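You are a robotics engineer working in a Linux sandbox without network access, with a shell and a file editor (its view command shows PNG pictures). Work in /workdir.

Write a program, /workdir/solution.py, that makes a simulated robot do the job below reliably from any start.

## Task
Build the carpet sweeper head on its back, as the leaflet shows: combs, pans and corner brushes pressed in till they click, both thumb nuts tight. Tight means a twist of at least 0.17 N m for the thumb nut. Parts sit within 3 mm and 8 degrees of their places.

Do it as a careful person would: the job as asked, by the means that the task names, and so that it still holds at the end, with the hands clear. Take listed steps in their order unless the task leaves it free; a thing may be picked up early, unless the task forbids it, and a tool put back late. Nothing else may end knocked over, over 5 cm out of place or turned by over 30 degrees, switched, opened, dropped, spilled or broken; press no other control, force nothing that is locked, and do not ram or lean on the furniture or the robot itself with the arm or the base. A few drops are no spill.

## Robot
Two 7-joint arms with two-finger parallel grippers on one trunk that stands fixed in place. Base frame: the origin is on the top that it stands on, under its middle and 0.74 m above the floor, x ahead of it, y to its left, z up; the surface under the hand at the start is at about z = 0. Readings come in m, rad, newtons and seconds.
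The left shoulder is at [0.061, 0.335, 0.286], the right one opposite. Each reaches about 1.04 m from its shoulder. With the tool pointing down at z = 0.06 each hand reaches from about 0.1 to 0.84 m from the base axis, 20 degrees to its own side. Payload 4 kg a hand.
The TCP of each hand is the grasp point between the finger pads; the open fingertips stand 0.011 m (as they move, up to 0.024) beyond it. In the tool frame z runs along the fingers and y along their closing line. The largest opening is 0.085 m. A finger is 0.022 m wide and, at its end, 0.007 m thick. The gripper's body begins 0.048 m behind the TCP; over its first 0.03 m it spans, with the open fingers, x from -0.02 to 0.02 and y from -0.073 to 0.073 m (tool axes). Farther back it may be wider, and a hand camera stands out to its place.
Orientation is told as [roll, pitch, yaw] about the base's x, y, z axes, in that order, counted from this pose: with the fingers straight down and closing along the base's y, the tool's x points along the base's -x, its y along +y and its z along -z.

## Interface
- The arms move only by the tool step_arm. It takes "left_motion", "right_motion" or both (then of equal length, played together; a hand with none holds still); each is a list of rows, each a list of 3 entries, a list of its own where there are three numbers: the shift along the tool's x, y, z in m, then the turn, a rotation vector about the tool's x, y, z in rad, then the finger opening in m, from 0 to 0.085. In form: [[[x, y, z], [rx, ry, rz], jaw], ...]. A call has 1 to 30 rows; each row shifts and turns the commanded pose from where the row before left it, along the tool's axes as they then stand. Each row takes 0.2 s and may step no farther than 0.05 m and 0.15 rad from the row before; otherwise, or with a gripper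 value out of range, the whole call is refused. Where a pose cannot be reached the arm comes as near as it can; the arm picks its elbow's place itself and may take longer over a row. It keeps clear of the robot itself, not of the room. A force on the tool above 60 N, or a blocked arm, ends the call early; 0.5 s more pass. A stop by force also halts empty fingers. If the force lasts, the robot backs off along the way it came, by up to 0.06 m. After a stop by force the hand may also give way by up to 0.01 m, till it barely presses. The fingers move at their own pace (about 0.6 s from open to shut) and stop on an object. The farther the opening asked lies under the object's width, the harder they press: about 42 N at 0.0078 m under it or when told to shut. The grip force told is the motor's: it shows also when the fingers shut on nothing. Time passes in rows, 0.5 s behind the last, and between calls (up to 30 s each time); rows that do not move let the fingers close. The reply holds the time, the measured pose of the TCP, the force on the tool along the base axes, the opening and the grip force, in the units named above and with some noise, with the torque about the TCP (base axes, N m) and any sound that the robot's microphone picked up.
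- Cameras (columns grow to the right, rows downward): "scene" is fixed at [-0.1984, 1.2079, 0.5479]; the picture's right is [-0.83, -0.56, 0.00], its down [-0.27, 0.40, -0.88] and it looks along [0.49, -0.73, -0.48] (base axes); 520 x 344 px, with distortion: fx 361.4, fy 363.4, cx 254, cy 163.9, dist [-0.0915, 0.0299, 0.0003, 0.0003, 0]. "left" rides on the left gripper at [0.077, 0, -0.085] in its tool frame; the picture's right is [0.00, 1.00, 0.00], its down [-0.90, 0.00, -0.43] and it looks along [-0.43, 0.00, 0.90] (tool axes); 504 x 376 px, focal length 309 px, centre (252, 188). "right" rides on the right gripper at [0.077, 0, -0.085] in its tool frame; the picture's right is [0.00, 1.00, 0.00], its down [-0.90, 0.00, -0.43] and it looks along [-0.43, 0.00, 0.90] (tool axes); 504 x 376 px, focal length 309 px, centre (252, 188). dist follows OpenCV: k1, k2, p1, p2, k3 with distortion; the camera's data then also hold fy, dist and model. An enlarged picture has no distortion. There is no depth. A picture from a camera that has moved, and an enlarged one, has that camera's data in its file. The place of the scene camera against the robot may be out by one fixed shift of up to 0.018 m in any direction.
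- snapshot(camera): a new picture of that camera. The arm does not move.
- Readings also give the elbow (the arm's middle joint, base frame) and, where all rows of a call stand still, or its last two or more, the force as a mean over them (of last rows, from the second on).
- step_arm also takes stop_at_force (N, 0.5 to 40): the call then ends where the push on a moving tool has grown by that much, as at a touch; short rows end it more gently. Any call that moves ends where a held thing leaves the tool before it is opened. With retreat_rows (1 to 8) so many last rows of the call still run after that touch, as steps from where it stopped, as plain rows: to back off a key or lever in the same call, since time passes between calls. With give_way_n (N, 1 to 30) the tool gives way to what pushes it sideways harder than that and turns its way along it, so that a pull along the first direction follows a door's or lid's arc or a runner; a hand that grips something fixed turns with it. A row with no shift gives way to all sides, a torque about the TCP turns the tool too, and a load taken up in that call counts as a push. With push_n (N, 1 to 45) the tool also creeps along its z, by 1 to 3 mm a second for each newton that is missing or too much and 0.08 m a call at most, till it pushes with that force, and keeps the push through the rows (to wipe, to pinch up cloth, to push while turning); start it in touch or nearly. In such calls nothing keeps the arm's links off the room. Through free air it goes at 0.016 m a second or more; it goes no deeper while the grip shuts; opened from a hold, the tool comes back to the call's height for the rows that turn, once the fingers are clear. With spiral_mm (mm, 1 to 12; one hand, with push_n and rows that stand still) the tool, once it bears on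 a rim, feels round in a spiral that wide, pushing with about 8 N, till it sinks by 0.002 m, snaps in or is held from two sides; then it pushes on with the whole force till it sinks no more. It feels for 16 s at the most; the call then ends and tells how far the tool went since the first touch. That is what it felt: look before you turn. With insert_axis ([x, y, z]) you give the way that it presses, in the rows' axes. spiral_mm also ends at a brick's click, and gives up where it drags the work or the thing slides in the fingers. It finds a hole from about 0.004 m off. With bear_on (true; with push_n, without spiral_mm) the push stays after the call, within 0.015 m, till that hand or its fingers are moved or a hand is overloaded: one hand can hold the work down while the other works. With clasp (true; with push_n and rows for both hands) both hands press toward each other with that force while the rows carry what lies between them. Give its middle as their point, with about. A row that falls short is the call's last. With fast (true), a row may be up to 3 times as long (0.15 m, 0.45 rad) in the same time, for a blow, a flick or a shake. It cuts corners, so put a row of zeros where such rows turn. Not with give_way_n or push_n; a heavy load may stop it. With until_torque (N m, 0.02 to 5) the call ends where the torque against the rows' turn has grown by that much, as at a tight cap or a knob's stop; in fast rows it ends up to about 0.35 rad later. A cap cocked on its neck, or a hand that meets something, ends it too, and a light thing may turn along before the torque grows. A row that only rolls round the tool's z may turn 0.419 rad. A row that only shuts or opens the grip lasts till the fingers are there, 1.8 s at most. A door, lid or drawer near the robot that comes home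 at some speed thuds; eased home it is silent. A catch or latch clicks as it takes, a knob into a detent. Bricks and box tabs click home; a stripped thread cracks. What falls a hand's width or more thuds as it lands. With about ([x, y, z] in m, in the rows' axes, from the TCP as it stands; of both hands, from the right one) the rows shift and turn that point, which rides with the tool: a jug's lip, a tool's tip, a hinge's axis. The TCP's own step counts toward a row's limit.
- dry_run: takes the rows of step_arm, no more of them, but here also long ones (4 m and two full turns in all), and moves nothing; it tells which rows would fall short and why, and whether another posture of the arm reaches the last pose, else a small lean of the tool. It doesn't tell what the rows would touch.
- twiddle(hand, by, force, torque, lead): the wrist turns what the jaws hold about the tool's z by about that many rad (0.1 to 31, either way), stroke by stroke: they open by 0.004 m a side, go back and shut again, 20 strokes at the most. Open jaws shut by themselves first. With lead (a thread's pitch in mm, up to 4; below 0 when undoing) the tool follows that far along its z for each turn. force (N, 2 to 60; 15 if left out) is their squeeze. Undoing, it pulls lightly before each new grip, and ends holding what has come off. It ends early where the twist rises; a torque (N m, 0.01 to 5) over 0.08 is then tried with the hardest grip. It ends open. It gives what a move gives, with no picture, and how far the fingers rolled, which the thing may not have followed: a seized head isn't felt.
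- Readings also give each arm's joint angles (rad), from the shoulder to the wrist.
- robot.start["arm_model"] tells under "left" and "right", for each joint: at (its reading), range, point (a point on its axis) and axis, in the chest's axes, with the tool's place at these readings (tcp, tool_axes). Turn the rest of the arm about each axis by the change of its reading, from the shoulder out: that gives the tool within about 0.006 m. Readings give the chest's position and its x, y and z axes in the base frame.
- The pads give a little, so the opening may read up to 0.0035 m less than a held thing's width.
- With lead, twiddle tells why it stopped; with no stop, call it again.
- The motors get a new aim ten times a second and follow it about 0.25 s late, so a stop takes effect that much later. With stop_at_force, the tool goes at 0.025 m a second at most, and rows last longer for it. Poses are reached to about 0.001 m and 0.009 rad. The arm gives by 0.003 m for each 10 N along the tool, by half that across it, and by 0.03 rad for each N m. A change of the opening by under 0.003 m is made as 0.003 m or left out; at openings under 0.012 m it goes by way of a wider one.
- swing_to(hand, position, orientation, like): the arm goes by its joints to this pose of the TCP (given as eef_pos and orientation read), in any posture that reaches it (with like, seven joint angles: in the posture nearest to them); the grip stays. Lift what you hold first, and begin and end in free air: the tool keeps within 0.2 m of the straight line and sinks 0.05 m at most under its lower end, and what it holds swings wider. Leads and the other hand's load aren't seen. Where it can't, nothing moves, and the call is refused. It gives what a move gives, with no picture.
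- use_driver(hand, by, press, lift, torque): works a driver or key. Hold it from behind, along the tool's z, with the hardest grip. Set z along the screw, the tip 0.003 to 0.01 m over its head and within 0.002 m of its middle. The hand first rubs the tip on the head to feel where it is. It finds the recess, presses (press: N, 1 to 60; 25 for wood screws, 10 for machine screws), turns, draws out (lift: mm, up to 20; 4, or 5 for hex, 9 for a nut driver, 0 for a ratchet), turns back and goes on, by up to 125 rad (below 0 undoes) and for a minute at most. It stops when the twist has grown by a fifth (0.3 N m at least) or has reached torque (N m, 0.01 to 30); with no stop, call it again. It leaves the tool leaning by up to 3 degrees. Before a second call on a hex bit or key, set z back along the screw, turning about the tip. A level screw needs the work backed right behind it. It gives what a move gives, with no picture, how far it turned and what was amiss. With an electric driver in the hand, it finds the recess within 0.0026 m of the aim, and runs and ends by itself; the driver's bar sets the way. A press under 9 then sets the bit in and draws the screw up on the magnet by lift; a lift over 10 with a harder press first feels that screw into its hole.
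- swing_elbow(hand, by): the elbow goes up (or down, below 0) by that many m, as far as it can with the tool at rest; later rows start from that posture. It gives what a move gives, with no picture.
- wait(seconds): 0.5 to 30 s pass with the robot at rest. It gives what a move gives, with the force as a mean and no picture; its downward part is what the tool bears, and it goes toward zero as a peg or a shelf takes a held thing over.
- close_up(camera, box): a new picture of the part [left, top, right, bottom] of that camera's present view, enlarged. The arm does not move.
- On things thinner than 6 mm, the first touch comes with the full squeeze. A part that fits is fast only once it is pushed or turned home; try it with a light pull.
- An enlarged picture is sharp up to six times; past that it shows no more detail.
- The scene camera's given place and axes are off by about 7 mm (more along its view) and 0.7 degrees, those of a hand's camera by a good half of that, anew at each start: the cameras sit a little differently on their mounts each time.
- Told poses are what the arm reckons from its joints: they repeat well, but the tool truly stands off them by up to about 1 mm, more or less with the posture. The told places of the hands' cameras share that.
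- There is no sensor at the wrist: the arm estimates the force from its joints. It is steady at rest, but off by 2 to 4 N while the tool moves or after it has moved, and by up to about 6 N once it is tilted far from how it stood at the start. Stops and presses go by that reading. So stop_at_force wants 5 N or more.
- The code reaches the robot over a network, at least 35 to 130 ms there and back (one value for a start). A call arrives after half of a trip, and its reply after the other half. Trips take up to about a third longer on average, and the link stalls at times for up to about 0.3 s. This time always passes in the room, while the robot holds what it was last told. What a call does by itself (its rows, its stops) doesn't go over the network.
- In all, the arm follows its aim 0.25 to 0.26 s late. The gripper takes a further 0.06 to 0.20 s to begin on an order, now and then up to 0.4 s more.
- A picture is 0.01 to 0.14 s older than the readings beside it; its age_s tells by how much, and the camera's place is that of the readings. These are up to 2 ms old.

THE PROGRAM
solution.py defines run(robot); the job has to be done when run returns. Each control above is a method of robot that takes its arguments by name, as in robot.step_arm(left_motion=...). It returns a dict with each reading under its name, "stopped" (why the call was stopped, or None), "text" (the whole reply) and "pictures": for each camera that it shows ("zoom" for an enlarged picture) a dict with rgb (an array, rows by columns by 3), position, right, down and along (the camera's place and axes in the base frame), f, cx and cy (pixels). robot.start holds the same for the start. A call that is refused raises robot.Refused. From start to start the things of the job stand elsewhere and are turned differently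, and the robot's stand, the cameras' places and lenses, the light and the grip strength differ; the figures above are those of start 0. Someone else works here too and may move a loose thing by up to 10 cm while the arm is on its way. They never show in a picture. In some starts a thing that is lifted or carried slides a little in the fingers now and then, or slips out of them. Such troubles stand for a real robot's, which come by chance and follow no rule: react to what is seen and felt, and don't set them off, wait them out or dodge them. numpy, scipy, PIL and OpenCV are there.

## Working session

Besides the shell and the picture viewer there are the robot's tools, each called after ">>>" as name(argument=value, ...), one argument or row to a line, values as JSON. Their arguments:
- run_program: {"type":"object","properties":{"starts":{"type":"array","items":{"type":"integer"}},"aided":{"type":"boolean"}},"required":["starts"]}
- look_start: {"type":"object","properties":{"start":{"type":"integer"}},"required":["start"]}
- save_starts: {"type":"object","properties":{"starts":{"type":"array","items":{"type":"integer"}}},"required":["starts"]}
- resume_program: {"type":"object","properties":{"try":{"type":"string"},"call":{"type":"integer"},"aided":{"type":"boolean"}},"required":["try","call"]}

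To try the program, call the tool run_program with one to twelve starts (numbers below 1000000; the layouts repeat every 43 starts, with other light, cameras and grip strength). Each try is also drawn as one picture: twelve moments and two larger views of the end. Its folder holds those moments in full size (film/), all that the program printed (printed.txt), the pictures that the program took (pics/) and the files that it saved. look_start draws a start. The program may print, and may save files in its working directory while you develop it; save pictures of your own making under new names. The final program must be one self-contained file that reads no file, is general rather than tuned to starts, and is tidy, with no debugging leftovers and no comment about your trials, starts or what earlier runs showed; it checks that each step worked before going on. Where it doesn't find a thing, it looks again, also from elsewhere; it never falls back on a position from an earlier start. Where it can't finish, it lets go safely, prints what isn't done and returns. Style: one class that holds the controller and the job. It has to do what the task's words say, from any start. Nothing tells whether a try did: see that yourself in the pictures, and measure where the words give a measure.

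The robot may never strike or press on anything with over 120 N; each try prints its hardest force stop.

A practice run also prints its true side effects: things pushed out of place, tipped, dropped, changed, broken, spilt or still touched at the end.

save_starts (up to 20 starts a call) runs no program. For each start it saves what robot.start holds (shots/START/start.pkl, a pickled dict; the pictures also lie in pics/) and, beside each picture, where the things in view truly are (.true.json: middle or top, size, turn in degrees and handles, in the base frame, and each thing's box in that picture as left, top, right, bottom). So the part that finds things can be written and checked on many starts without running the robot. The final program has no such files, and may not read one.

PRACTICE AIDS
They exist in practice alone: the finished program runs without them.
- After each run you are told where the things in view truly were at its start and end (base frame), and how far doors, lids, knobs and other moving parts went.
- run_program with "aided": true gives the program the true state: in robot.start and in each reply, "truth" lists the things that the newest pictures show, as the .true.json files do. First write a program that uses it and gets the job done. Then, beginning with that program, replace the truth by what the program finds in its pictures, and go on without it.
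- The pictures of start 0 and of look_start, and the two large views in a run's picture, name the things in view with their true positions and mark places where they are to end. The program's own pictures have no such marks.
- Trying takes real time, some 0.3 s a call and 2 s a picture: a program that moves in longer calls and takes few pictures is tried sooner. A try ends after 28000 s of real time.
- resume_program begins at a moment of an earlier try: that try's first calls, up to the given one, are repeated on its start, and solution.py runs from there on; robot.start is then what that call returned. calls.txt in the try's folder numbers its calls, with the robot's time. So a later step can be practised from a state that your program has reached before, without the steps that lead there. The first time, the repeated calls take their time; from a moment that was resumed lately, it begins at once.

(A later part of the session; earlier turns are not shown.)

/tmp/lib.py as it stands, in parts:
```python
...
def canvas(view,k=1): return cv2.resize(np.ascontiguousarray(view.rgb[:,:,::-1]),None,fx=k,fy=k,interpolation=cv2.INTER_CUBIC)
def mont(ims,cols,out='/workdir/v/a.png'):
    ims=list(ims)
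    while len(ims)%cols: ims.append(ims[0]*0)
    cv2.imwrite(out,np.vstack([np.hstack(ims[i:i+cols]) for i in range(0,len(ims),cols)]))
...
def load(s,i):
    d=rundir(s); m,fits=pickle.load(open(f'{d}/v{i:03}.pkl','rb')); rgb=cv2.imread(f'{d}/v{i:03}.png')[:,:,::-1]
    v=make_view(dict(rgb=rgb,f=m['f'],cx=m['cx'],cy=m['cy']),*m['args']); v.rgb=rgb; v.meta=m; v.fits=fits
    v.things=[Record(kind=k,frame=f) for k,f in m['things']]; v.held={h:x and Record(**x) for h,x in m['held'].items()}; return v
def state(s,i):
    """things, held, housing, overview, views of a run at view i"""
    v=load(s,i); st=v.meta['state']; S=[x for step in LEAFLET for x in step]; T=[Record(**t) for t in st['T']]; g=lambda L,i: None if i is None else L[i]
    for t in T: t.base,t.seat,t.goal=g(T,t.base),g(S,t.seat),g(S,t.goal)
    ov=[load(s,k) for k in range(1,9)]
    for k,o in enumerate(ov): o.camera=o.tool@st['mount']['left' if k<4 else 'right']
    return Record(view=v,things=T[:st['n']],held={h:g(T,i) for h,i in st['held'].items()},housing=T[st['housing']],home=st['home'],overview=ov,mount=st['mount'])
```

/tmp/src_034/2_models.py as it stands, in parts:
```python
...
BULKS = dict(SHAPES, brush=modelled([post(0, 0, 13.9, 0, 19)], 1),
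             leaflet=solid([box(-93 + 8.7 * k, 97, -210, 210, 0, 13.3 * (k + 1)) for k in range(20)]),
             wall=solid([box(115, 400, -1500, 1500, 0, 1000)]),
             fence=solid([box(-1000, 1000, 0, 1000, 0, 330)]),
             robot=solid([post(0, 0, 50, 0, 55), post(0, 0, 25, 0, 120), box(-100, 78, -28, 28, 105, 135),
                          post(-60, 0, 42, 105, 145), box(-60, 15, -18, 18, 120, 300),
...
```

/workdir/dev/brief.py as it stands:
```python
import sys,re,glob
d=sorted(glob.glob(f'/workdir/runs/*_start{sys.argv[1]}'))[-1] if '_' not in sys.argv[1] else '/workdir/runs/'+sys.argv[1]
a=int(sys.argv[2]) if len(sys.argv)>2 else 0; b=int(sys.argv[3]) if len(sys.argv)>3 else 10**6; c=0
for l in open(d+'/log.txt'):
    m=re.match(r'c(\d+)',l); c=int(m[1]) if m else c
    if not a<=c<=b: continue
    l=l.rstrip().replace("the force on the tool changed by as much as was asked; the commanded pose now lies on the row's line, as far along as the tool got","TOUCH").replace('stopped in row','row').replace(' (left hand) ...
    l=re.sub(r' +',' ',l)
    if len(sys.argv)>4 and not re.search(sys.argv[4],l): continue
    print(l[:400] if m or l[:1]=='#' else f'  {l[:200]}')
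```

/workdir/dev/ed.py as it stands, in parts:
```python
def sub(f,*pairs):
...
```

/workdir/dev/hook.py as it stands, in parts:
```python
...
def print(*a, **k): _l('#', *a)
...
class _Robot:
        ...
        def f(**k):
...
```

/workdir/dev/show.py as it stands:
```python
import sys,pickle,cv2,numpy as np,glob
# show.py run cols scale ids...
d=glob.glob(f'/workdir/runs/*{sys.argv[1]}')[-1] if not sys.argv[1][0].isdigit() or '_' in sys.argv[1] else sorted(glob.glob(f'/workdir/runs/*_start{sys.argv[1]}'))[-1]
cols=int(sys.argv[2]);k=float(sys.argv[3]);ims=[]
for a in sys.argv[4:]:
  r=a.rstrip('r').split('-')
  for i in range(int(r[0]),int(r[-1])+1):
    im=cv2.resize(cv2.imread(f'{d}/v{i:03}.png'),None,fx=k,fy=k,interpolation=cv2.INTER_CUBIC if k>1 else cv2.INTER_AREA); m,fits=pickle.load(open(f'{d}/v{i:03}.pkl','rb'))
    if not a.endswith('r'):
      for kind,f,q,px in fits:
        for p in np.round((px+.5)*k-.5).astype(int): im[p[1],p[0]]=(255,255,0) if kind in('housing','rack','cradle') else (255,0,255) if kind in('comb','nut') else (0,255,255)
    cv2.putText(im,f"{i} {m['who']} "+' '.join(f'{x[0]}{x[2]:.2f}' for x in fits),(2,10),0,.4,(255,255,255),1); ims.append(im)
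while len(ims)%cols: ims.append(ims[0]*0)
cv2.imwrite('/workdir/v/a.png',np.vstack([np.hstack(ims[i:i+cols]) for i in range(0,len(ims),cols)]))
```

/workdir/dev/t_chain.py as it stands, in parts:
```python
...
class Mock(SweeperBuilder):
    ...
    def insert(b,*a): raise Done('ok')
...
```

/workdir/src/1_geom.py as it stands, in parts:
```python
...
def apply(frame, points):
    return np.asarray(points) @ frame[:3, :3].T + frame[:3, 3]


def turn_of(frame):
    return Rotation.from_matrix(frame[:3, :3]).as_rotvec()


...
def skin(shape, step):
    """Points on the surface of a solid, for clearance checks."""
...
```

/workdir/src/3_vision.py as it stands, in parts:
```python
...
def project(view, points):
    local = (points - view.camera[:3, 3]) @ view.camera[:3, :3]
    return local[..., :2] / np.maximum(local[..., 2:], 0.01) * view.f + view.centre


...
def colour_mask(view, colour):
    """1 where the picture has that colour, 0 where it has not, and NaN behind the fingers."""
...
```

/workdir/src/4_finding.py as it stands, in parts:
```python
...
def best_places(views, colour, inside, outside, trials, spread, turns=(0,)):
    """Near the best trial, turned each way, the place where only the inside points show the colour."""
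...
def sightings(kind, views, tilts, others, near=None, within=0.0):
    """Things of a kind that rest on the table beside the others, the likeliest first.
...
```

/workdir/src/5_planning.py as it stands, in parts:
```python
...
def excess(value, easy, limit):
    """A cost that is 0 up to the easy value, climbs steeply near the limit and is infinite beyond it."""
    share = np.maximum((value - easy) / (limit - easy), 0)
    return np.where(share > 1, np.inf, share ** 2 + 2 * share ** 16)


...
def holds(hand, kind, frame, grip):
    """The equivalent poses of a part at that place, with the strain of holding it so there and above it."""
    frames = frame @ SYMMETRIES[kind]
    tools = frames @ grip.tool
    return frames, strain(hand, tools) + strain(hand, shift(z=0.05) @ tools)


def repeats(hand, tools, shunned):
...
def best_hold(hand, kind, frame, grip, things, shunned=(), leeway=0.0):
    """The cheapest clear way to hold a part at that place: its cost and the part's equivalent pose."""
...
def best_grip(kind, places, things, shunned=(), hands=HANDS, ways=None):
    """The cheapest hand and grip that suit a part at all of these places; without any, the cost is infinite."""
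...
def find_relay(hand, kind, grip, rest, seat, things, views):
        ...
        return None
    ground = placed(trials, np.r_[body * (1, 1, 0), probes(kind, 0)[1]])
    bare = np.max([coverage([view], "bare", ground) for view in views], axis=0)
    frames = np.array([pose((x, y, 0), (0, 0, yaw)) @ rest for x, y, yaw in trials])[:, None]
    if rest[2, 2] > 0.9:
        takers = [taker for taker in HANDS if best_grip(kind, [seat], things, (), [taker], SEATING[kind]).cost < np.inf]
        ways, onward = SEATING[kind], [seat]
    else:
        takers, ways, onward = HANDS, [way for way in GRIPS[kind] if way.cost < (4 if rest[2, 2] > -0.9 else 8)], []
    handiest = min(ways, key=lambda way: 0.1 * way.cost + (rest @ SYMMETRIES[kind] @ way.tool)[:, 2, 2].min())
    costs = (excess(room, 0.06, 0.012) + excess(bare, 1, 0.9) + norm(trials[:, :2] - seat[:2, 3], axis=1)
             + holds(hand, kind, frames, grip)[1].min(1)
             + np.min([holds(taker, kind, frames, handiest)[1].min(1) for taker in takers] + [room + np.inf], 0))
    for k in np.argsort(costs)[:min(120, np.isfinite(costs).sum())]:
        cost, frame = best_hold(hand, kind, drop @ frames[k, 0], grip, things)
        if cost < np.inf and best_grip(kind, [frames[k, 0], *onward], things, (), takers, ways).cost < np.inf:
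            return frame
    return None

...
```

```bash
cd /workdir; python3 - <<'E'
import sys,re; sys.path.insert(0,'dev')
from ed import sub
sub(5,('''    costs = (excess(room, 0.06, 0.012) + excess(bare, 1, 0.9)''','''            return frame
    return None
'''),'''    tolls = excess(room, 0.06, 0.012) + excess(bare, 1, 0.9) + norm(trials[:, :2] - seat[:2, 3], axis=1)
    costs = (tolls + holds(hand, kind, frames, grip)[1].min(1)
             + np.min([holds(taker, kind, frames, handiest)[1].min(1) for taker in takers] + [room + np.inf], 0))
    found = []
    for k in np.argsort(costs)[:min(120, np.isfinite(costs).sum())]:
        cost, frame = best_hold(hand, kind, drop @ frames[k, 0], grip, things) if len(found) < 8 else (np.inf, None)
        if cost < np.inf:
            cost += tolls[k] + best_grip(kind, [frames[k, 0], *onward], things, (), takers, ways).cost
        if cost < np.inf:
            found.append((cost, frame))
    return min(found, key=lambda option: option[0], default=(0, None))[1]
''')
s=open('src/5_planning.py').read()
s=s.replace('cost=8)','cost=16)').replace('cost=9)','cost=17)').replace('(4 if rest[2, 2] > -0.9 else 8)','(4 if rest[2, 2] > -0.9 else 16)')
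open('src/5_planning.py','w').write(s)
E
sed -n '/^def find_relay/,/^# ---/p' src/5_planning.py; cat dev/ed.py
```

```text
def find_relay(hand, kind, grip, rest, seat, things, views):
    """A bare spot amid the kit where the hand can put its part down in that resting pose, to be taken anew; or None.

    An upright part must be able to go from there straight to its seat.
    """
    random = np.random.default_rng(len(things))
    tips = apply(rest @ grip.tool, gripper(round(grip.width / MM)).fingers)[:, 2].min()
    drop = shift(z=np.clip(0.001 - tips, 0, 0.006))
    kit = np.array([thing.frame[:2, 3] for thing in things if thing.kind in SHAPES])
    trials = np.c_[random.choice(kit, 2500) + random.uniform(-0.2, 0.2, (2500, 2)), random.uniform(-PI, PI, 2500)]
    trials = trials[(trials[:, 0] > 0.08) & (trials[:, 0] < 0.62) & (np.abs(trials[:, 1] - seat[1, 3]) < 0.5)]
    body = apply(rest, SKINS[kind][::1 + len(SKINS[kind]) // 30])
    room = clearance(placed(trials, body).reshape(-1, 3), things, table=False).reshape(len(trials), -1).min(1)
    trials, room = trials[room > 0.012], room[room > 0.012]
    if not len(trials):
        return None
    ground = placed(trials, np.r_[body * (1, 1, 0), probes(kind, 0)[1]])
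    bare = np.max([coverage([view], "bare", ground) for view in views], axis=0)
    frames = np.array([pose((x, y, 0), (0, 0, yaw)) @ rest for x, y, yaw in trials])[:, None]
    if rest[2, 2] > 0.9:
        takers = [taker for taker in HANDS if best_grip(kind, [seat], things, (), [taker], SEATING[kind]).cost < np.inf]
        ways, onward = SEATING[kind], [seat]
    else:
        takers, ways, onward = HANDS, [way for way in GRIPS[kind] if way.cost < (4 if rest[2, 2] > -0.9 else 16)], []
    handiest = min(ways, key=lambda way: 0.1 * way.cost + (rest @ SYMMETRIES[kind] @ way.tool)[:, 2, 2].min())
    tolls = excess(room, 0.06, 0.012) + excess(bare, 1, 0.9) + norm(trials[:, :2] - seat[:2, 3], axis=1)
    costs = (tolls + holds(hand, kind, frames, grip)[1].min(1)
             + np.min([holds(taker, kind, frames, handiest)[1].min(1) for taker in takers] + [room + np.inf], 0))
    found = []
    for k in np.argsort(costs)[:min(120, np.isfinite(costs).sum())]:
        cost, frame = best_hold(hand, kind, drop @ frames[k, 0], grip, things) if len(found) < 8 else (np.inf, None)
        if cost < np.inf:
            cost += tolls[k] + best_grip(kind, [frames[k, 0], *onward], things, (), takers, ways).cost
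        if cost < np.inf:
            found.append((cost, frame))
    return min(found, key=lambda option: option[0], default=(0, None))[1]
            return frame
    return None


# ---------------------------------------------------------------- the job
def sub(f,*pairs):
    import glob
    f=glob.glob(f'/workdir/src/{f}_*.py')[0] if isinstance(f,int) else f
    s=open(f).read()
    for a,b in zip(pairs[::2],pairs[1::2]):
        if isinstance(a,tuple):
            i=s.index(a[0]); j=s.index(a[1],i) if a[1] else len(s); s=s[:i]+b+s[j:]
        else:
            assert a in s,a; s=s.replace(a,b)
    open(f,'w').write(s)
```

```bash
cd /workdir; python3 - <<'E'
import sys,re; sys.path.insert(0,'dev')
from ed import sub
sub(5,('''    found = []
    for k in np.argsort(costs)[:min(120''','''

# ---------------------------------------------------------------- the job'''),'''    spots = []
    for k in np.argsort(costs)[:min(120, np.isfinite(costs).sum())]:
        cost, frame = best_hold(hand, kind, drop @ frames[k, 0], grip, things)
        if cost < np.inf:
            cost += tolls[k] + best_grip(kind, [frames[k, 0], *onward], things, (), takers, ways).cost
        if cost < np.inf:
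            spots.append((cost, frame))
        if len(spots) == 8:
            break
    return min(spots, key=lambda spot: spot[0], default=(np.inf, None))[1]
''')
E
sed -n '/^    spots = \[\]/,/^def seats/p' src/5_planning.py
(OMP_NUM_THREADS=1 timeout 500 python3 dev/t_chain.py nut 1 5 > /tmp/c1.txt &  OMP_NUM_THREADS=1 timeout 500 python3 dev/t_chain.py brush 1 5 > /tmp/c2.txt; wait); cat /tmp/c1.txt /tmp/c2.txt
```

```text
    spots = []
    for k in np.argsort(costs)[:min(120, np.isfinite(costs).sum())]:
        cost, frame = best_hold(hand, kind, drop @ frames[k, 0], grip, things)
        if cost < np.inf:
            cost += tolls[k] + best_grip(kind, [frames[k, 0], *onward], things, (), takers, ways).cost
        if cost < np.inf:
            spots.append((cost, frame))
        if len(spots) == 8:
            break
    return min(spots, key=lambda spot: spot[0], default=(np.inf, None))[1]


# ---------------------------------------------------------------- the job

def seats(kind, xs, ys, z):
start31 3.1 housing [ 0.26 -0.33]  l180/16 >-1 r134/5 >0 r60/0 >1 l0/0 ok 19s
start31 0.0 housing [ 0.24 -0.32]  r34/0 >1 l0/0 ok 5s
start32 1.6 free [0.58 0.14]  l120/5 >0 l60/0 >1 l0/0 ok 5s
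start32 0.0 free [0.35 0.33]  r9/0 >1 l0/0 ok 2s
start32 3.1 free [0.56 0.15]  r134/5 >0 l60/0 >1 l0/0 ok 4s
start34 3.1 free [0.41 0.27]  r134/5 >0 l60/0 >1 l0/0 ok 5s
start34 3.1 free [0.35 0.28]  r134/5 >0 l60/0 >1 l0/0 ok 5s
start35 0.0 free [ 0.4  -0.12]  r0/0 ok 1s
start35 3.1 free [0.43 0.06]  r134/5 >0 r60/0 >1 l0/0 ok 13s
start35 0.0 rack [ 0.28 -0.05]  r0/0 ok 1s
start35 3.1 free [0.35 0.03]  r134/5 >0 r60/0 >1 l0/0 ok 12s
start36 0.0 free [0.45 0.08]  r0/0 ok 1s
start36 3.1 free [ 0.5 -0.2]  l134/5 >0 l60/0 >1 r0/0 ok 7s
start36 3.1 rack [ 0.27 -0.03]  l134/5 >0 l60/0 >1 r0/0 ok 9s
start37 1.6 free [ 0.29 -0.07]  l60/0 >1 r0/0 ok 4s
start39 0.0 free [-0.03 -0.13]  l0/0 ok 1s
start39 0.0 free [ 0.46 -0.3 ]  r0/0 ok 1s
start39 1.6 free [ 0.33 -0.41]  r90/16 >0 l60/0 >1 r0/0 ok 8s
start39 0.0 free [0.36 0.02]  l0/0 ok 1s
start44 0.0 free [ 0.36 -0.25]  r0/0 ok 1s
start44 0.0 free [ 0.46 -0.16]  l0/0 ok 1s
start44 0.0 free [ 0.53 -0.33]  r0/0 ok 1s
start44 3.1 nut [ 0.44 -0.3 ]  l134/5 >0 l60/0 >1 r0/0 ok 10s
start51 1.6 housing [0.37 0.13]  l106/16 >0 l60/0 >1 r0/0 ok 7s
start51 1.6 housing [0.24 0.09]  r90/16 >0 r60/0 >1 l0/0 ok 6s
start51 3.1 free [0.39 0.03]  r134/5 >0 r60/0 >1 l0/0 ok 5s
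start56 0.0 rack [0.28 0.24]  r9/0 >1 l0/0 ok 3s
start56 3.1 free [0.39 0.3 ]  r134/5 >0 l60/0 >1 l0/0 ok 6s
start56 3.1 free [0.35 0.28]  r134/5 >0 l60/0 >1 l0/0 ok 5s
start81 0.0 free [0.24 0.1 ]  r0/0 >1 l0/0 ok 3s
start81 1.6 free [ 0.23 -0.07]  l60/0 >1 l0/0 ok 2s
start81 1.6 robot [0.11 0.37]  drag? 1s
start81 1.6 rack [0.19 0.33]  r106/16 >0 l60/0 >1 l0/0 ok 4s
(0.0, 'ok') 13
(1.6, 'drag?') 1
(1.6, 'ok') 7
(3.1, 'ok') 12
start31 1.6 free [ 0.33 -0.59]  r60/0 >1 l0/0 ok 6s
start31 0.0 housing [ 0.43 -0.31]  r9/0 >1 r17/0 ok 7s
start32 1.6 free [0.1  0.25]  r60/0 >1 l17/0 ok 3s
start32 1.6 housing [0.38 0.41]  l120/5 >0 l60/0 >1 l0/0 ok 6s
start34 0.0 brush [0.16 0.44]  drag? 1s
start34 3.1 free [0.27 0.37]  r135/5 >0 l60/0 >1 l17/0 ok 8s
start34 0.0 free [0.38 0.48]  l9/0 ok 0s
start34 0.0 leaflet [0.47 0.43]  l0/17 >1 l0/0 ok 4s
start35 3.1 leaflet [0.5  0.09]  l135/5 >0 r60/0 >1 l0/0 ok 9s
start35 0.0 rack [ 0.28 -0.14]  drag? 2s
start35 3.1 housing [0.39 0.05]  l135/5 >0 r60/0 >1 l0/0 ok 6s
start36 0.0 free [ 0.48 -0.03]  r0/0 ok 0s
start36 0.0 housing [0.21 0.1 ]  drag? 7s
start36 3.1 free [ 0.34 -0.01]  r135/5 >0 l60/0 >1 r26/0 ok 10s
start39 0.0 free [0.37 0.04]  r0/0 ok 0s
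start44 0.0 brush [ 0.13 -0.2 ]  l26/0 ok 1s
start44 0.0 free [ 0.14 -0.2 ]  l17/0 ok 0s
start44 1.6 robot [0.05 0.05]  drag? 2s
start51 0.0 brush [ 0.43 -0.1 ]  l26/0 ok 0s
start51 0.0 rack [ 0.31 -0.05]  l0/0 ok 0s
start51 0.0 free [0.11 0.08]  r9/0 ok 1s
start51 0.0 free [0.42 0.03]  r0/0 ok 0s
start56 0.0 rack [0.28 0.34]  l17/0 ok 0s
start56 1.6 free [0.43 0.31]  l60/0 >1 l0/0 ok 4s
start81 0.0 free [0.24 0.  ]  l9/0 ok 0s
start81 1.6 brush [0.42 0.09]  r135/5 >0 l60/0 >1 l0/0 ok 8s
start81 1.6 free [0.24 0.37]  r106/16 >0 l60/0 >1 l0/0 ok 7s
start81 3.1 free [0.3  0.44]  r135/5 >0 l60/0 >1 l0/0 ok 8s
(0.0, 'drag?') 3
(0.0, 'ok') 13
(1.6, 'drag?') 1
(1.6, 'ok') 6
(3.1, 'ok') 5
```

```bash
cd /workdir; python3 dev/brief.py 035_start2 2200 2330 '#' | cut -c1-200 | head; python3 dev/trs.py 035 6 9 11 13 31 | sed 's/miss[0-9.]*+* //g' | fold -w 220; python3 dev/show.py 035_start2 4 .75 293-296r
```

```text
# lower brush True [-1.9 1.1 -0.8]
# Trouble: the brush is out of reach.
# EXAM brush views 294 [128. 326. 25.] -> [123. 328. 10.] q0.61
# FOUND brush v293-296 table zrow [0. 0. 1.] None
# Trouble: the brush is out of reach.
# EXAM brush views 298 [129. 326. 25.] -> [123. 327. 10.] q0.57
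# EXAM brush views 302 [236. 359. 25.] -> [262. 337. 19.] q-0.40
# EXAM brush views 305 [318. 370. 25.] -> [339. 385. 10.] q-0.94
== 035_start11
 ok ok
nut way1/8 v23: F[v24-27 table 1.00 e0 z5] ok
nut way9/14 v36: F[v37-40 table 1.00 e1 z5] | v43 c310 nut slipped out of left hand F[v44-47 table 1.00 e4 z9] | v47 c325 nut is out of reach F[v48-52 table 1.00 e4 z9]+ F[v53-56 table 1.00 e4 z9]+++ | v64 c384 GIVEUP nu
t
brush way11/12 v67: F[v68-71 table 0.00 ?]
brush way0/12 v74: F[v75-78 table 1.00 e1 z10] ok
brush way9/13 v86: F[v87-90 table 0.00 ?]
brush way10/26 v93: F[v94-97 table -1.00 ?] miss-2.1 | v109 c637 brush has slid too far in fingers ok | v126 c769 brush slipped out of left hand F[v127-130 table 0.00 ?] | v135 c818 brush is not in its place F[v136-139 t
able 1.00 e1 z10] ok | v144 c866 brush is out of reach F[v145-148 prop 0.31 ?] | v150 c899 fingers did not shut on housing+++++ | v160 c966 GIVEUP brush | v162 c977 fingers did not shut on housing++
== 035_start13
 | v10 c40 guard is not in its place F[v11-14 table 1.00 e1 z4] ok ok | v28 c124 fingers did not shut on housing++++++ | v40 c195 GIVEUP nut
nut way4/14 v43: F[v44-47 table 1.00 e1 z5] ok
brush way13/15 v56: F[v57-60 table 0.00 ?]
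brush way16/23 v63: F[v64-67 table 0.00 ?]
brush way9/32 v70: F[v71-74 table -1.00 e1 z10]
brush lift v77: F[v78-81 table 1.00 e1 z10] ok ok ok ok
== 035_start31
 ok ok
nut way2/13 v23: F[v24-27 table 1.00 e0 z5] ok | v35 c207 fingers did not shut on nut F[v36-39 prop 1.00 e1 z57] ok
nut way27/31 v51: NOTF[v52-76 table 1.00 e110 z16] | v76 c437 nut was not found F[v77-82 prop 0.22 e2 z16] | v83 c465 nut can't be gripped that way ok | v94 c687 nut spins freely, as it does when upside down | v102 c745 
fingers met something at nut ok NOTF[v115-157 table 1.00 e258 z10] | v157 c1115 brush was not found NOTF[v158-197 table 1.00 e258 z10]+ NOTF[v198-237 table 1.00 e258 z10]+++++ | v400 c2092 GIVEUP brus
brush way5/11 v403: F[v404-407 table -1.00 e33 z10]
brush lift v410: F[v411-414 table 1.00 e109 z10] ok
brush way10/14 v422: F[v423-429 table 0.00 e8 z18] | v435 c2266 left arm can't be unfolded+ | v450 c2372 brush does not go into its seat ok | v472 c2515 fingers met something at brush++++++ | v484 c2590 GIVEUP brush
== 035_start6
 ok ok
nut lift v23: F[v24-27 table 1.00 e0 z5] | v30 c129 nut slipped out of right hand F[v31-34 table 1.00 e0 z5] ok
nut way9/10 v43: NOTF[v44-59 table 1.00 e114 z13] | v59 c380 nut was not found NOTF[v60-75 table 1.00 e114 z13]+ NOTF[v76-91 table 1.00 e114 z13]+++ | v135 c717 nut is out of reach | v135 c717 GIVEUP nut
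brush way4/11 v138: F[v139-142 table 0.00 ?]
brush way7/17 v145: F[v146-149 table 1.00 e1 z10] ok
brush way25/25 v157: F[v158-161 table 0.00 ?]
brush way7/21 v164: F[v165-171 prop 0.21 e10 z14] | v173 c908 fingers did not shut on housing++++ | v181 c973 GIVEUP brush ok | v196 c1073 brush can't be gripped that way ok
== 035_start9
 ok ok
nut way13/16 v23: F[v24-27 table 0.00 e4 z12]
nut way7/12 v30: NOTF[v31-56 table 0.99 e98 z16] | v56 c243 nut was not found NOTF[v57-79 table 0.99 e98 z16]+ NOTF[v80-105 table 0.99 e98 z16]+++ | v142 c594 GIVEUP nut | v143 c600 nut is not in its place F[v144-147 pro
p -0.01 e10 z12] | v149 c625 fingers did not shut on housing+ | v153 c650 fingers did not shut on nut+ | v156 c667 nut can't be gripped that way | v158 c677 fingers did not shut on nut | v158 c677 GIV
brush way6/20 v161: F[v162-165 table 1.00 e1 z10] ok
brush lift v173: F[v174-177 table 1.00 e1 z10] ok
brush way17/22 v185: F[v186-189 table 1.00 e1 z10]
brush way11/19 v192: F[v193-196 table -1.00 ?] ok ok
```

View /workdir/v/a.png

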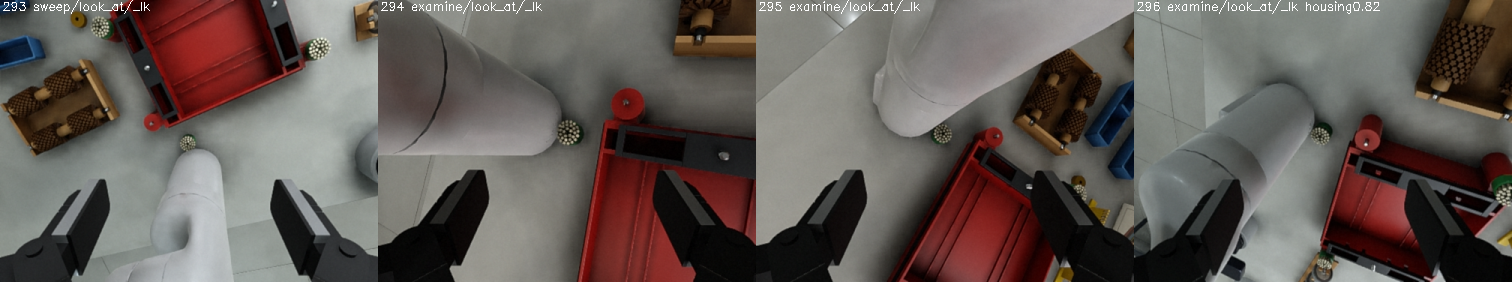

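```bash
cd /workdir; python3 dev/brief.py 035_start31 930 1130 '#' | cut -c1-160 | head -24; python3 dev/brief.py 035_start31 2230 2275 | grep -v '  fit' | cut -c1-250 | tail -22;  python3 dev/brief.py 035_start31 2500 2516 | grep -v '  fit'| cut -c1-200 | tail -7;  python3 dev/show.py 035_start31 4 .75 112-119 470-473
```

```text
# EXAM brush views 116 [518. -43. 25.] -> [ 523. -101. 34.] q-1.20
# EXAM brush views 119 [424. -48. 25.] -> [443. -47. 58.] q-0.01
# EXAM brush views 123 [629. -25. 25.] -> [619. -76. 77.] q-0.11
# EXAM brush views 126 [ 291. -321. 25.] -> [ 270. -308. 57.] q-0.01
# EXAM brush views 130 [ 331. -292. 25.] -> [ 339. -281. 10.] q-0.40
# EXAM brush views 133 [ 249. -374. 25.] -> [ 243. -378. 10.] q-0.38
# EXAM brush views 137 [626. -77. 25.] -> [ 630. -111. 49.] q-2.00
# EXAM brush views 143 [ 237. -428. 25.] -> [ 260. -427. 10.] q-0.64
# EXAM brush views 146 [ 236. -482. 25.] -> [ 249. -488. 10.] q-0.60
# EXAM brush views 150 [265. 402. 25.] -> [264. 429. 14.] q-1.53
# NOTFOUND brush v115-157 table zrow [-0. -0. 1.] ([-182.0, 258.0, -1.0], 0.01, 0)
# Trouble: the brush was not found.
c2256 t4942 l take/grip/settle n2 [485.7 109.2 29. ] F [-1.5, 2.9, -1.7] o33.6 g0
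c2257 t4944 l grip/shut/set_jaw n2 [485.8 109.3 29.2] F [-1.44, 3.2, -1.24] o28.0 g48
c2258 view 435 take/grip/_lk
c2259 t4946 l _dev n4 [485.5 109.5 58.8] F [-0.7, 2.5, -2.9] o28.0 g47
c2260 dry travel/clear_path/in_reach left hand would fall short: row 9, 10, 11, 12, 13, 14, 15, 16 (row 9: joint 1 at its end (1 is at the shoulder); short by 0.039 m and 0.262 rad; another posture of the arm reaches the last pose)
c2261 dry travel/clear_path/in_reach left hand would fall short: row 7, 8, 9, 10, 11, 12, 13, 14, 15, 16 (row 7: joint 1 at its end (1 is at the shoulder); short by 0.039 m and 0.262 rad; another posture of the arm reaches the last pose)
c2262 dry travel/clear_path/in_reach left hand would fall short: row 11, 12, 13, 14, 15, 16, 17 (row 11: joint 1 at its end (1 is at the shoulder); short by 0.02 m and 0.157 rad; another posture of the arm reaches the last pose)
c2263 dry travel/clear_path/in_reach left hand would fall short: row 9, 10, 11, 12, 13, 14, 15, 16 (row 9: joint 1 at its end (1 is at the shoulder); short by 0.036 m and 0.192 rad; another posture of the arm reaches the last pose)
c2264 dry travel/clear_path/in_reach left hand would fall short: row 8, 9, 10, 11, 12, 13, 14, 15, 16 (row 8: joint 1 at its end (1 is at the shoulder); short by 0.007 m and 0.052 rad; another posture of the arm reaches the last pose)
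c2265 dry travel/clear_path/in_reach left hand would fall short: row 9, 10, 11, 12, 13, 14, 15, 16, 17, 18 (row 9: joint 1 at its end (1 is at the shoulder); short by 0.043 m and 0.314 rad; another posture of the arm reaches the last pose)
c2266 t4949 l set_down/travel/unfold n7 [455.1 110. 380.4] F [0.2, 2.3, -3.9] o28.0 g48
# Trouble: the left arm can't be unfolded.
c2267 t4951 l _dev/withdraw n1 [455.3 109.9 380.3] F [0.14, 2.13, -3.63] o28.0 g48
c2268 dry travel/clear_path/in_reach left hand would fall short: row 8, 9, 10, 11, 12, 13, 14, 15, 16, 17, 18 (row 8: joint 1 at its end (1 is at the shoulder); short by 0.026 m and 0.279 rad; another posture of the arm reaches the last pose)
c2269 dry travel/clear_path/in_reach left hand would fall short: row 10, 11, 12, 13, 14, 15, 16, 17, 18, 19, 20 (row 10: joint 1 at its end (1 is at the shoulder); short by 0.005 m and 0.052 rad; another posture of the arm reaches the last pose)
c2270 dry travel/clear_path/in_reach left hand would fall short: row 8, 9, 10, 11, 12, 13, 14, 15, 16, 17, 18, 19 (row 8: joint 1 at its end (1 is at the shoulder); short by 0.006 m and 0.07 rad; another posture of the arm reaches the last pose)
c2271 dry travel/clear_path/in_reach left hand would fall short: row 8, 9, 10, 11, 12, 13, 14, 15, 16, 17, 18, 19 (row 8: joint 1 at its end (1 is at the shoulder); short by 0.032 m and 0.314 rad; another posture of the arm reaches the last pose)
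c2272 dry travel/clear_path/in_reach left hand would fall short: row 9, 10, 11, 12, 13, 14, 15, 16, 17, 18, 19, 20 (row 9: joint 1 at its end (1 is at the shoulder); short by 0.011 m and 0.105 rad; another posture of the arm reaches the last pose)
c2273 dry travel/clear_path/in_reach left hand would fall short: row 7, 8, 9, 10, 11, 12, 13, 14, 15, 16, 17, 18, 19, 20 (row 7: joint 1 at its end (1 is at the shoulder); short by 0.006 m and 0.087 rad; another posture of the arm reaches the last po
c2274 t4953 l set_down/travel/unfold n1 [425. 110.1 380.5] F [1.2, 2.2, -2.1] o28.0 g48
# Trouble: the left arm can't be unfolded.
c2275 t4954 l _dev/withdraw n1 [425.2 109.6 380.3] F [0.79, 2.24, -1.78] o28.0 g47
c2510 view 471 _dev/take/_lk
c2512 t5313 l _dev/take/stand_off n5 [ 414.3 -153.8 73.6] F [-1.35, 1.19, -0.94] o25.6 g0
c2513 view 472 _dev/take/_lk
c2514 t5314 l take/grip/settle n2 [ 413.9 -154.6 74.1] F [-1.0, 1.5, -1.2] o25.6 g0
c2515 t5316 l take/grip/feel n9 [ 420.3 -155.9 53.9] F [-1.7, 1.6, -0.3] o25.6 g0 row 7: TOUCH
# Trouble: the fingers met something at the brush.
c2516 t5318 l _dev/withdraw n4 [ 407.9 -151.8 97.1] F [-0.9, 0.4, -2.2] o25.6 g0
```

View /workdir/v/a.png

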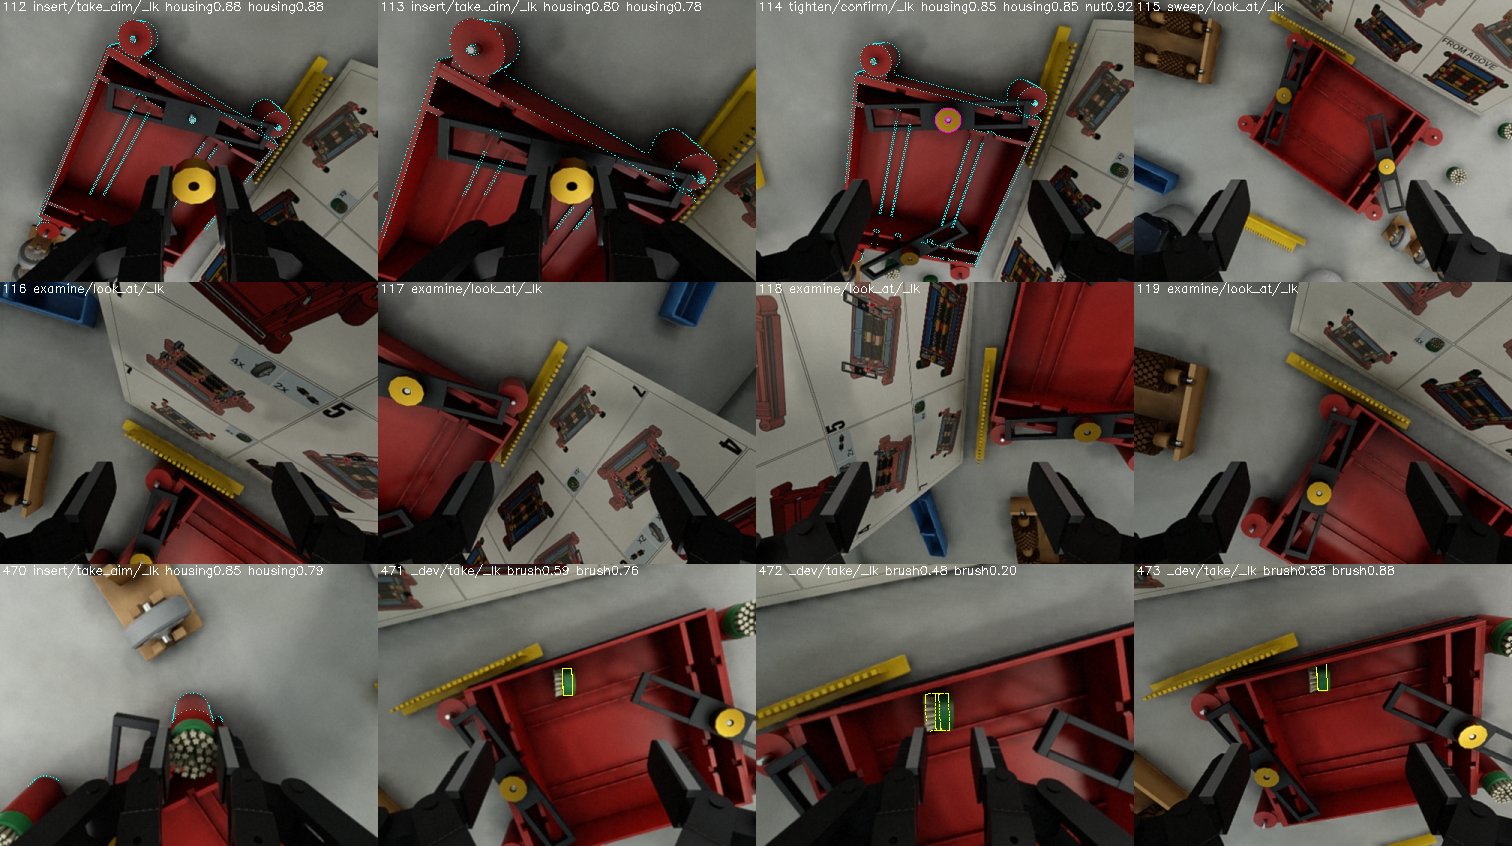

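```bash
cd /workdir; cat dev/t_survey.py | cut -c1-260; cat > /tmp/p.py <<'E'
import sys; sys.path.insert(0,'/workdir/dev')
from lib import *
for run in ('034_start31','035_start31'):
    st=state(run,9); print(run,[( (t.frame[:2,3]*1e3).round(),t.lost) for t in st.things if t.kind=='brush'])
    print({t['name']:t['centre'] for k in range(1,9) for t in load(run,k).meta['truth'] if 'brush' in t['name']})
E
python3 /tmp/p.py; python3 dev/show.py 035_start31 4 .75 1-8r
```

```text
exec(open('/workdir/dev/lib.py').read())
NAME={'housing':'sweeper housing','comb':'brush comb','pan':'dust pan','guard':'wheel guard','nut':'thumb nut','brush':'corner brush'}
kind=sys.argv[1]
for d in sorted(sum([glob.glob(f'/workdir/runs/{r}_*') for r in sys.argv[2:]],[])):
    run=os.path.basename(d)
    try: S=state(run,9)
    except Exception as e: continue
    T=np.array(list({tuple(t['centre']) for v in S.overview for t in v.meta['truth'] or [] if t['name']==NAME[kind]})).reshape(-1,3)
    F=sightings(kind,S.overview,TILTS[kind] if kind=='comb' else [0],[t for t in S.things if t.kind!=kind],S.home,.75)
    print(run,len(T),' '.join(f"{f.quality:.2f}/{norm(T[:,:2]-apply(f.frame,(BULKS[kind].low+BULKS[kind].high)/2)[:2],axis=1).min()*1e3 if len(T) else -1:.0f}" for f in F[:7]),flush=True)
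034_start31 [(array([ 331., -372.]), False), (array([ 507., -428.]), False), (array([ 413., -534.]), False), (array([ 325., -169.]), True)]
{'brush roller': [0.362, 0.186, 0.028], 'brush comb': [0.104, -0.162, 0.005], 'corner brush': [0.33, -0.373, 0.01]}
035_start31 [(array([ 331., -373.]), False), (array([ 414., -536.]), False), (array([ 398., -401.]), False), (array([ 326., -169.]), True)]
{'brush roller': [0.362, 0.186, 0.028], 'brush comb': [0.104, -0.162, 0.005], 'corner brush': [0.33, -0.373, 0.01]}
```

View /workdir/v/a.png

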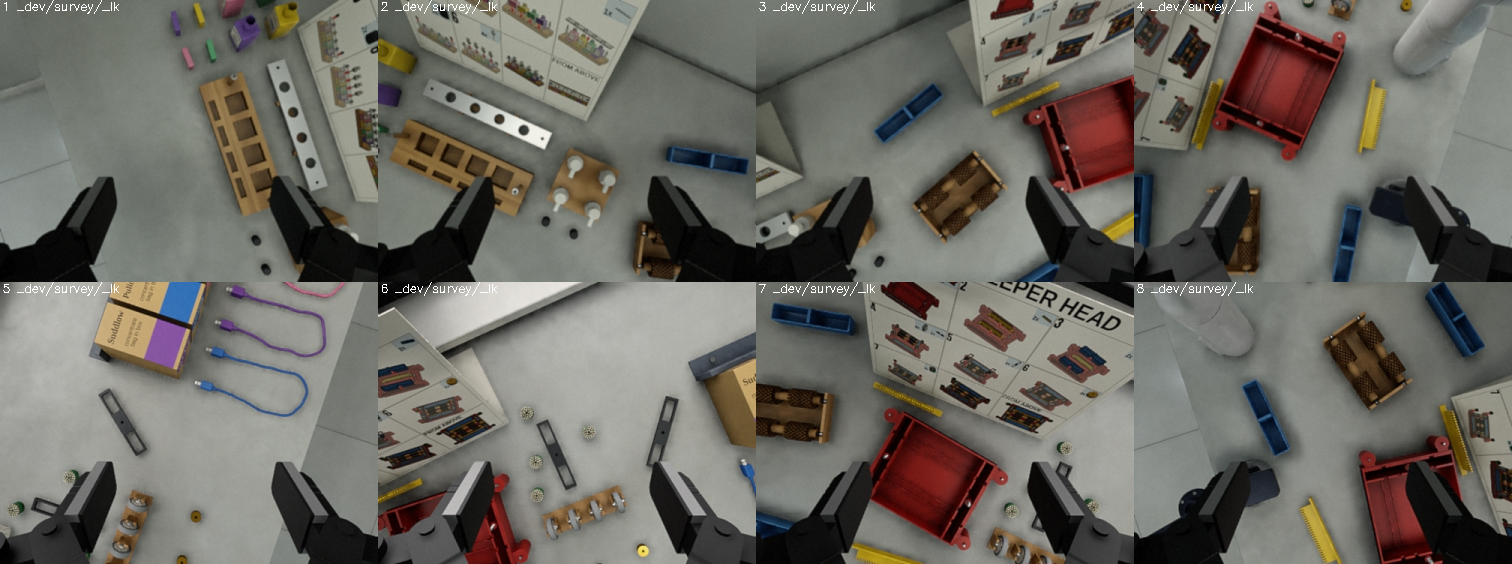

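```bash
cd /workdir; cat > /tmp/p.py <<'E'
import sys; sys.path.insert(0,'/workdir/dev')
from lib import *
ims=[]
for run in ('034_start31','035_start31'):
    st=state(run,9); L=[t for t in st.things if t.kind=='leaflet'][0]
    print(run,L.frame[:2,3].round(3),np.degrees(turn_of(L.frame)[2]).round(1),apply(inv(L.frame),[.507,-.428,0]).round(3))
    oth=[t for t in st.things if t.kind!='brush']
    F=sightings('brush',st.overview,[0],oth,st.home,.75); print([(f.frame[:2,3].round(3),round(f.quality,2)) for f in F])
    F=sightings('brush',st.overview,[0],[],st.home,.75); print([(f.frame[:2,3].round(3),round(f.quality,2)) for f in F])
    for k in (5,6):
        v=st.overview[k]; im=canvas(v); m=colour_mask(v,'tufted')==1; im[m]=im[m]*.5+(128,0,128)
        for q in project(v,apply(L.frame,skin(BULKS['leaflet'],.02))).round().astype(int):
            if 0<=q[0]<504 and 0<=q[1]<376: im[q[1],q[0]]=(0,0,255)
        ims.append(im)
mont(ims,2)
E
OMP_NUM_THREADS=1 python3 /tmp/p.py
```

```text
034_start31 [ 0.59 -0.17] 1.3 [-0.09 -0.26  0.  ]
[(array([ 0.33, -0.37]), np.float64(0.72)), (array([ 0.41, -0.53]), np.float64(0.59)), (array([ 0.51, -0.43]), np.float64(0.55))]
[(array([ 0.33, -0.37]), np.float64(0.72)), (array([ 0.51, -0.43]), np.float64(0.64)), (array([ 0.41, -0.53]), np.float64(0.56))]
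035_start31 [ 0.59 -0.3 ] -0.1 [-0.09 -0.13  0.  ]
[(array([ 0.33, -0.37]), np.float64(0.82)), (array([ 0.41, -0.54]), np.float64(0.64)), (array([ 0.4, -0.4]), np.float64(0.53))]
[(array([ 0.33, -0.37]), np.float64(0.8)), (array([ 0.41, -0.54]), np.float64(0.64)), (array([ 0.51, -0.43]), np.float64(0.63)), (array([ 0.4, -0.4]), np.float64(0.49))]
```

View /workdir/v/a.png

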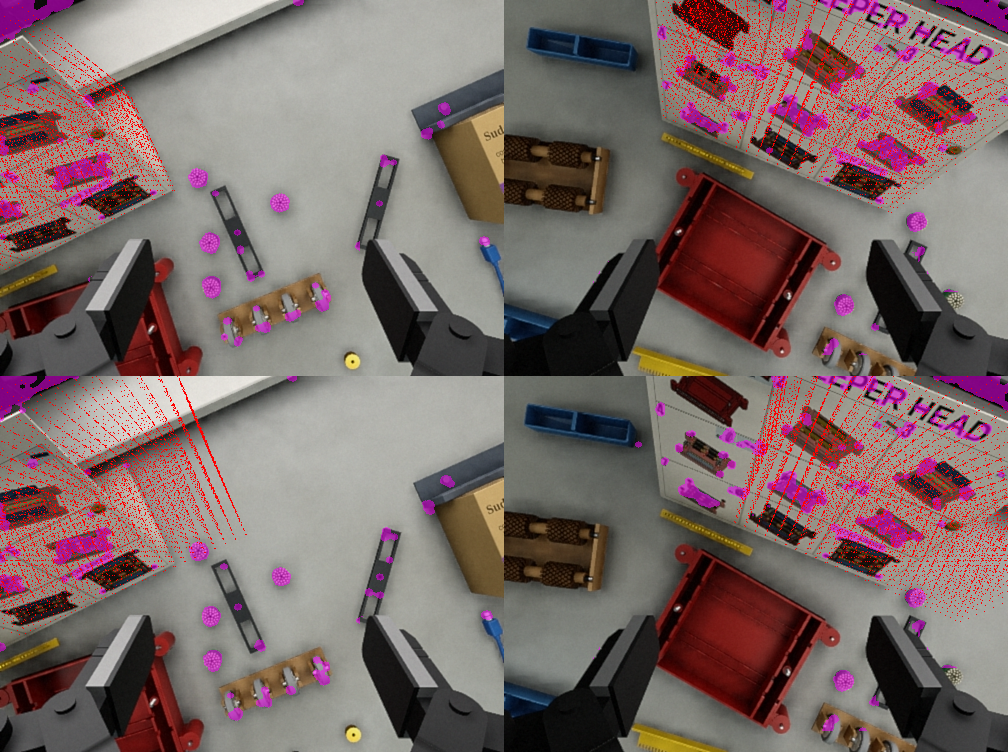

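```bash
cd /workdir; cat > /tmp/p.py <<'E'
import sys; sys.path.insert(0,'/workdir/dev')
from lib import *
def face(across, up): return np.array([(-0.097 + 0.55 * u, a, 0.835 * u) for a in across for u in up])
drawings = face([y + d for y in (-0.135, 0, 0.135) for d in (-0.025, 0, 0.025)],[u + d for u in (0.047, 0.122, 0.214) for d in (-0.008, 0.008)])
margins = np.r_[face((-0.205, -0.069, 0.069, 0.205), np.linspace(0.01, 0.26, 8)),face(np.linspace(-0.2, 0.2, 9), (0.003, 0.085, 0.17, 0.27))]
for d in sorted(glob.glob('/workdir/runs/03*')):
    run=os.path.basename(d); st=state(run,9); L=[t for t in st.things if t.kind=='leaflet'][0]
    out=[]
    for dy in (0,-.135,.135):
        t=np.array([[L.frame[0,3],L.frame[1,3]+dy,turn_of(L.frame)[2]]])
        f,q=next(best_places(st.overview,'inked',drawings,margins,t,(.02,.02,.08))); out.append(f'{q:.2f}')
    tr=[t for v in st.overview for t in v.meta['truth'] or [] if 'leaf' in t['name']]
    print(run,((L.frame-st.home)[:2,3]*1e3).round(),np.degrees(turn_of(L.frame)[2]).round(1),out,tr[0]['centre'] if tr else None,L.frame[:2,3].round(3))
E
OMP_NUM_THREADS=1 python3 /tmp/p.py
```

```text
034_start31 [270.   2.] 1.3 ['0.82', '0.72', '0.52'] None [ 0.59 -0.17]
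034_start32 [373. -11.] 1.7 ['0.88', '0.63', '0.67'] None [0.62 0.54]
034_start33 [368. -72.] -0.9 ['0.86', '0.50', '0.59'] None [0.54 0.52]
034_start34 [408. -22.] -4.0 ['0.90', '0.59', '0.62'] None [0.59 0.58]
034_start35 [303. -28.] 1.3 ['0.85', '0.64', '0.69'] None [0.61 0.18]
034_start36 [367.  18.] 1.2 ['0.90', '0.69', '0.75'] None [0.61 0.25]
034_start37 [291.  33.] 2.5 ['0.86', '0.61', '0.64'] None [0.56 0.14]
034_start39 [318. -61.] -0.2 ['0.88', '0.65', '0.67'] None [0.61 0.2 ]
034_start44 [338.  -3.] 1.5 ['0.88', '0.67', '0.59'] None [0.61 0.15]
034_start51 [337. -60.] -0.2 ['0.87', '0.65', '0.65'] None [0.61 0.21]
034_start56 [375.   2.] 1.0 ['0.93', '0.61', '0.55'] None [0.6  0.56]
034_start81 [399. -32.] 2.7 ['0.89', '0.64', '0.64'] None [0.6  0.52]
035_start1 [339.  -6.] 2.2 ['0.88', '0.66', '0.61'] None [0.61 0.15]
035_start11 [338.   7.] 1.9 ['0.90', '0.65', '0.66'] None [0.61 0.15]
035_start13 [374.   1.] 1.2 ['0.88', '0.58', '0.59'] None [0.6  0.56]
035_start2 [316.  29.] 1.1 ['0.91', '0.69', '0.63'] None [0.59 0.27]
035_start3 [263.  44.] 0.8 ['0.87', '0.59', '0.75'] None [0.54 0.65]
035_start31 [ 270. -132.] -0.1 ['0.71', '0.46', '0.82'] None [ 0.59 -0.3 ]
035_start36 [364.  20.] 1.9 ['0.91', '0.68', '0.74'] None [0.61 0.25]
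035_start37 [295.  29.] 2.6 ['0.85', '0.61', '0.64'] None [0.56 0.13]
035_start39 [318. -63.] 0.0 ['0.89', '0.66', '0.67'] None [0.61 0.2 ]
035_start6 [263.  -1.] 0.7 ['0.87', '0.66', '0.70'] None [0.59 0.27]
035_start8 [339. -59.] -0.5 ['0.87', '0.68', '0.63'] None [0.61 0.21]
035_start9 [287.  18.] 2.3 ['0.90', '0.67', '0.65'] None [0.61 0.25]
```

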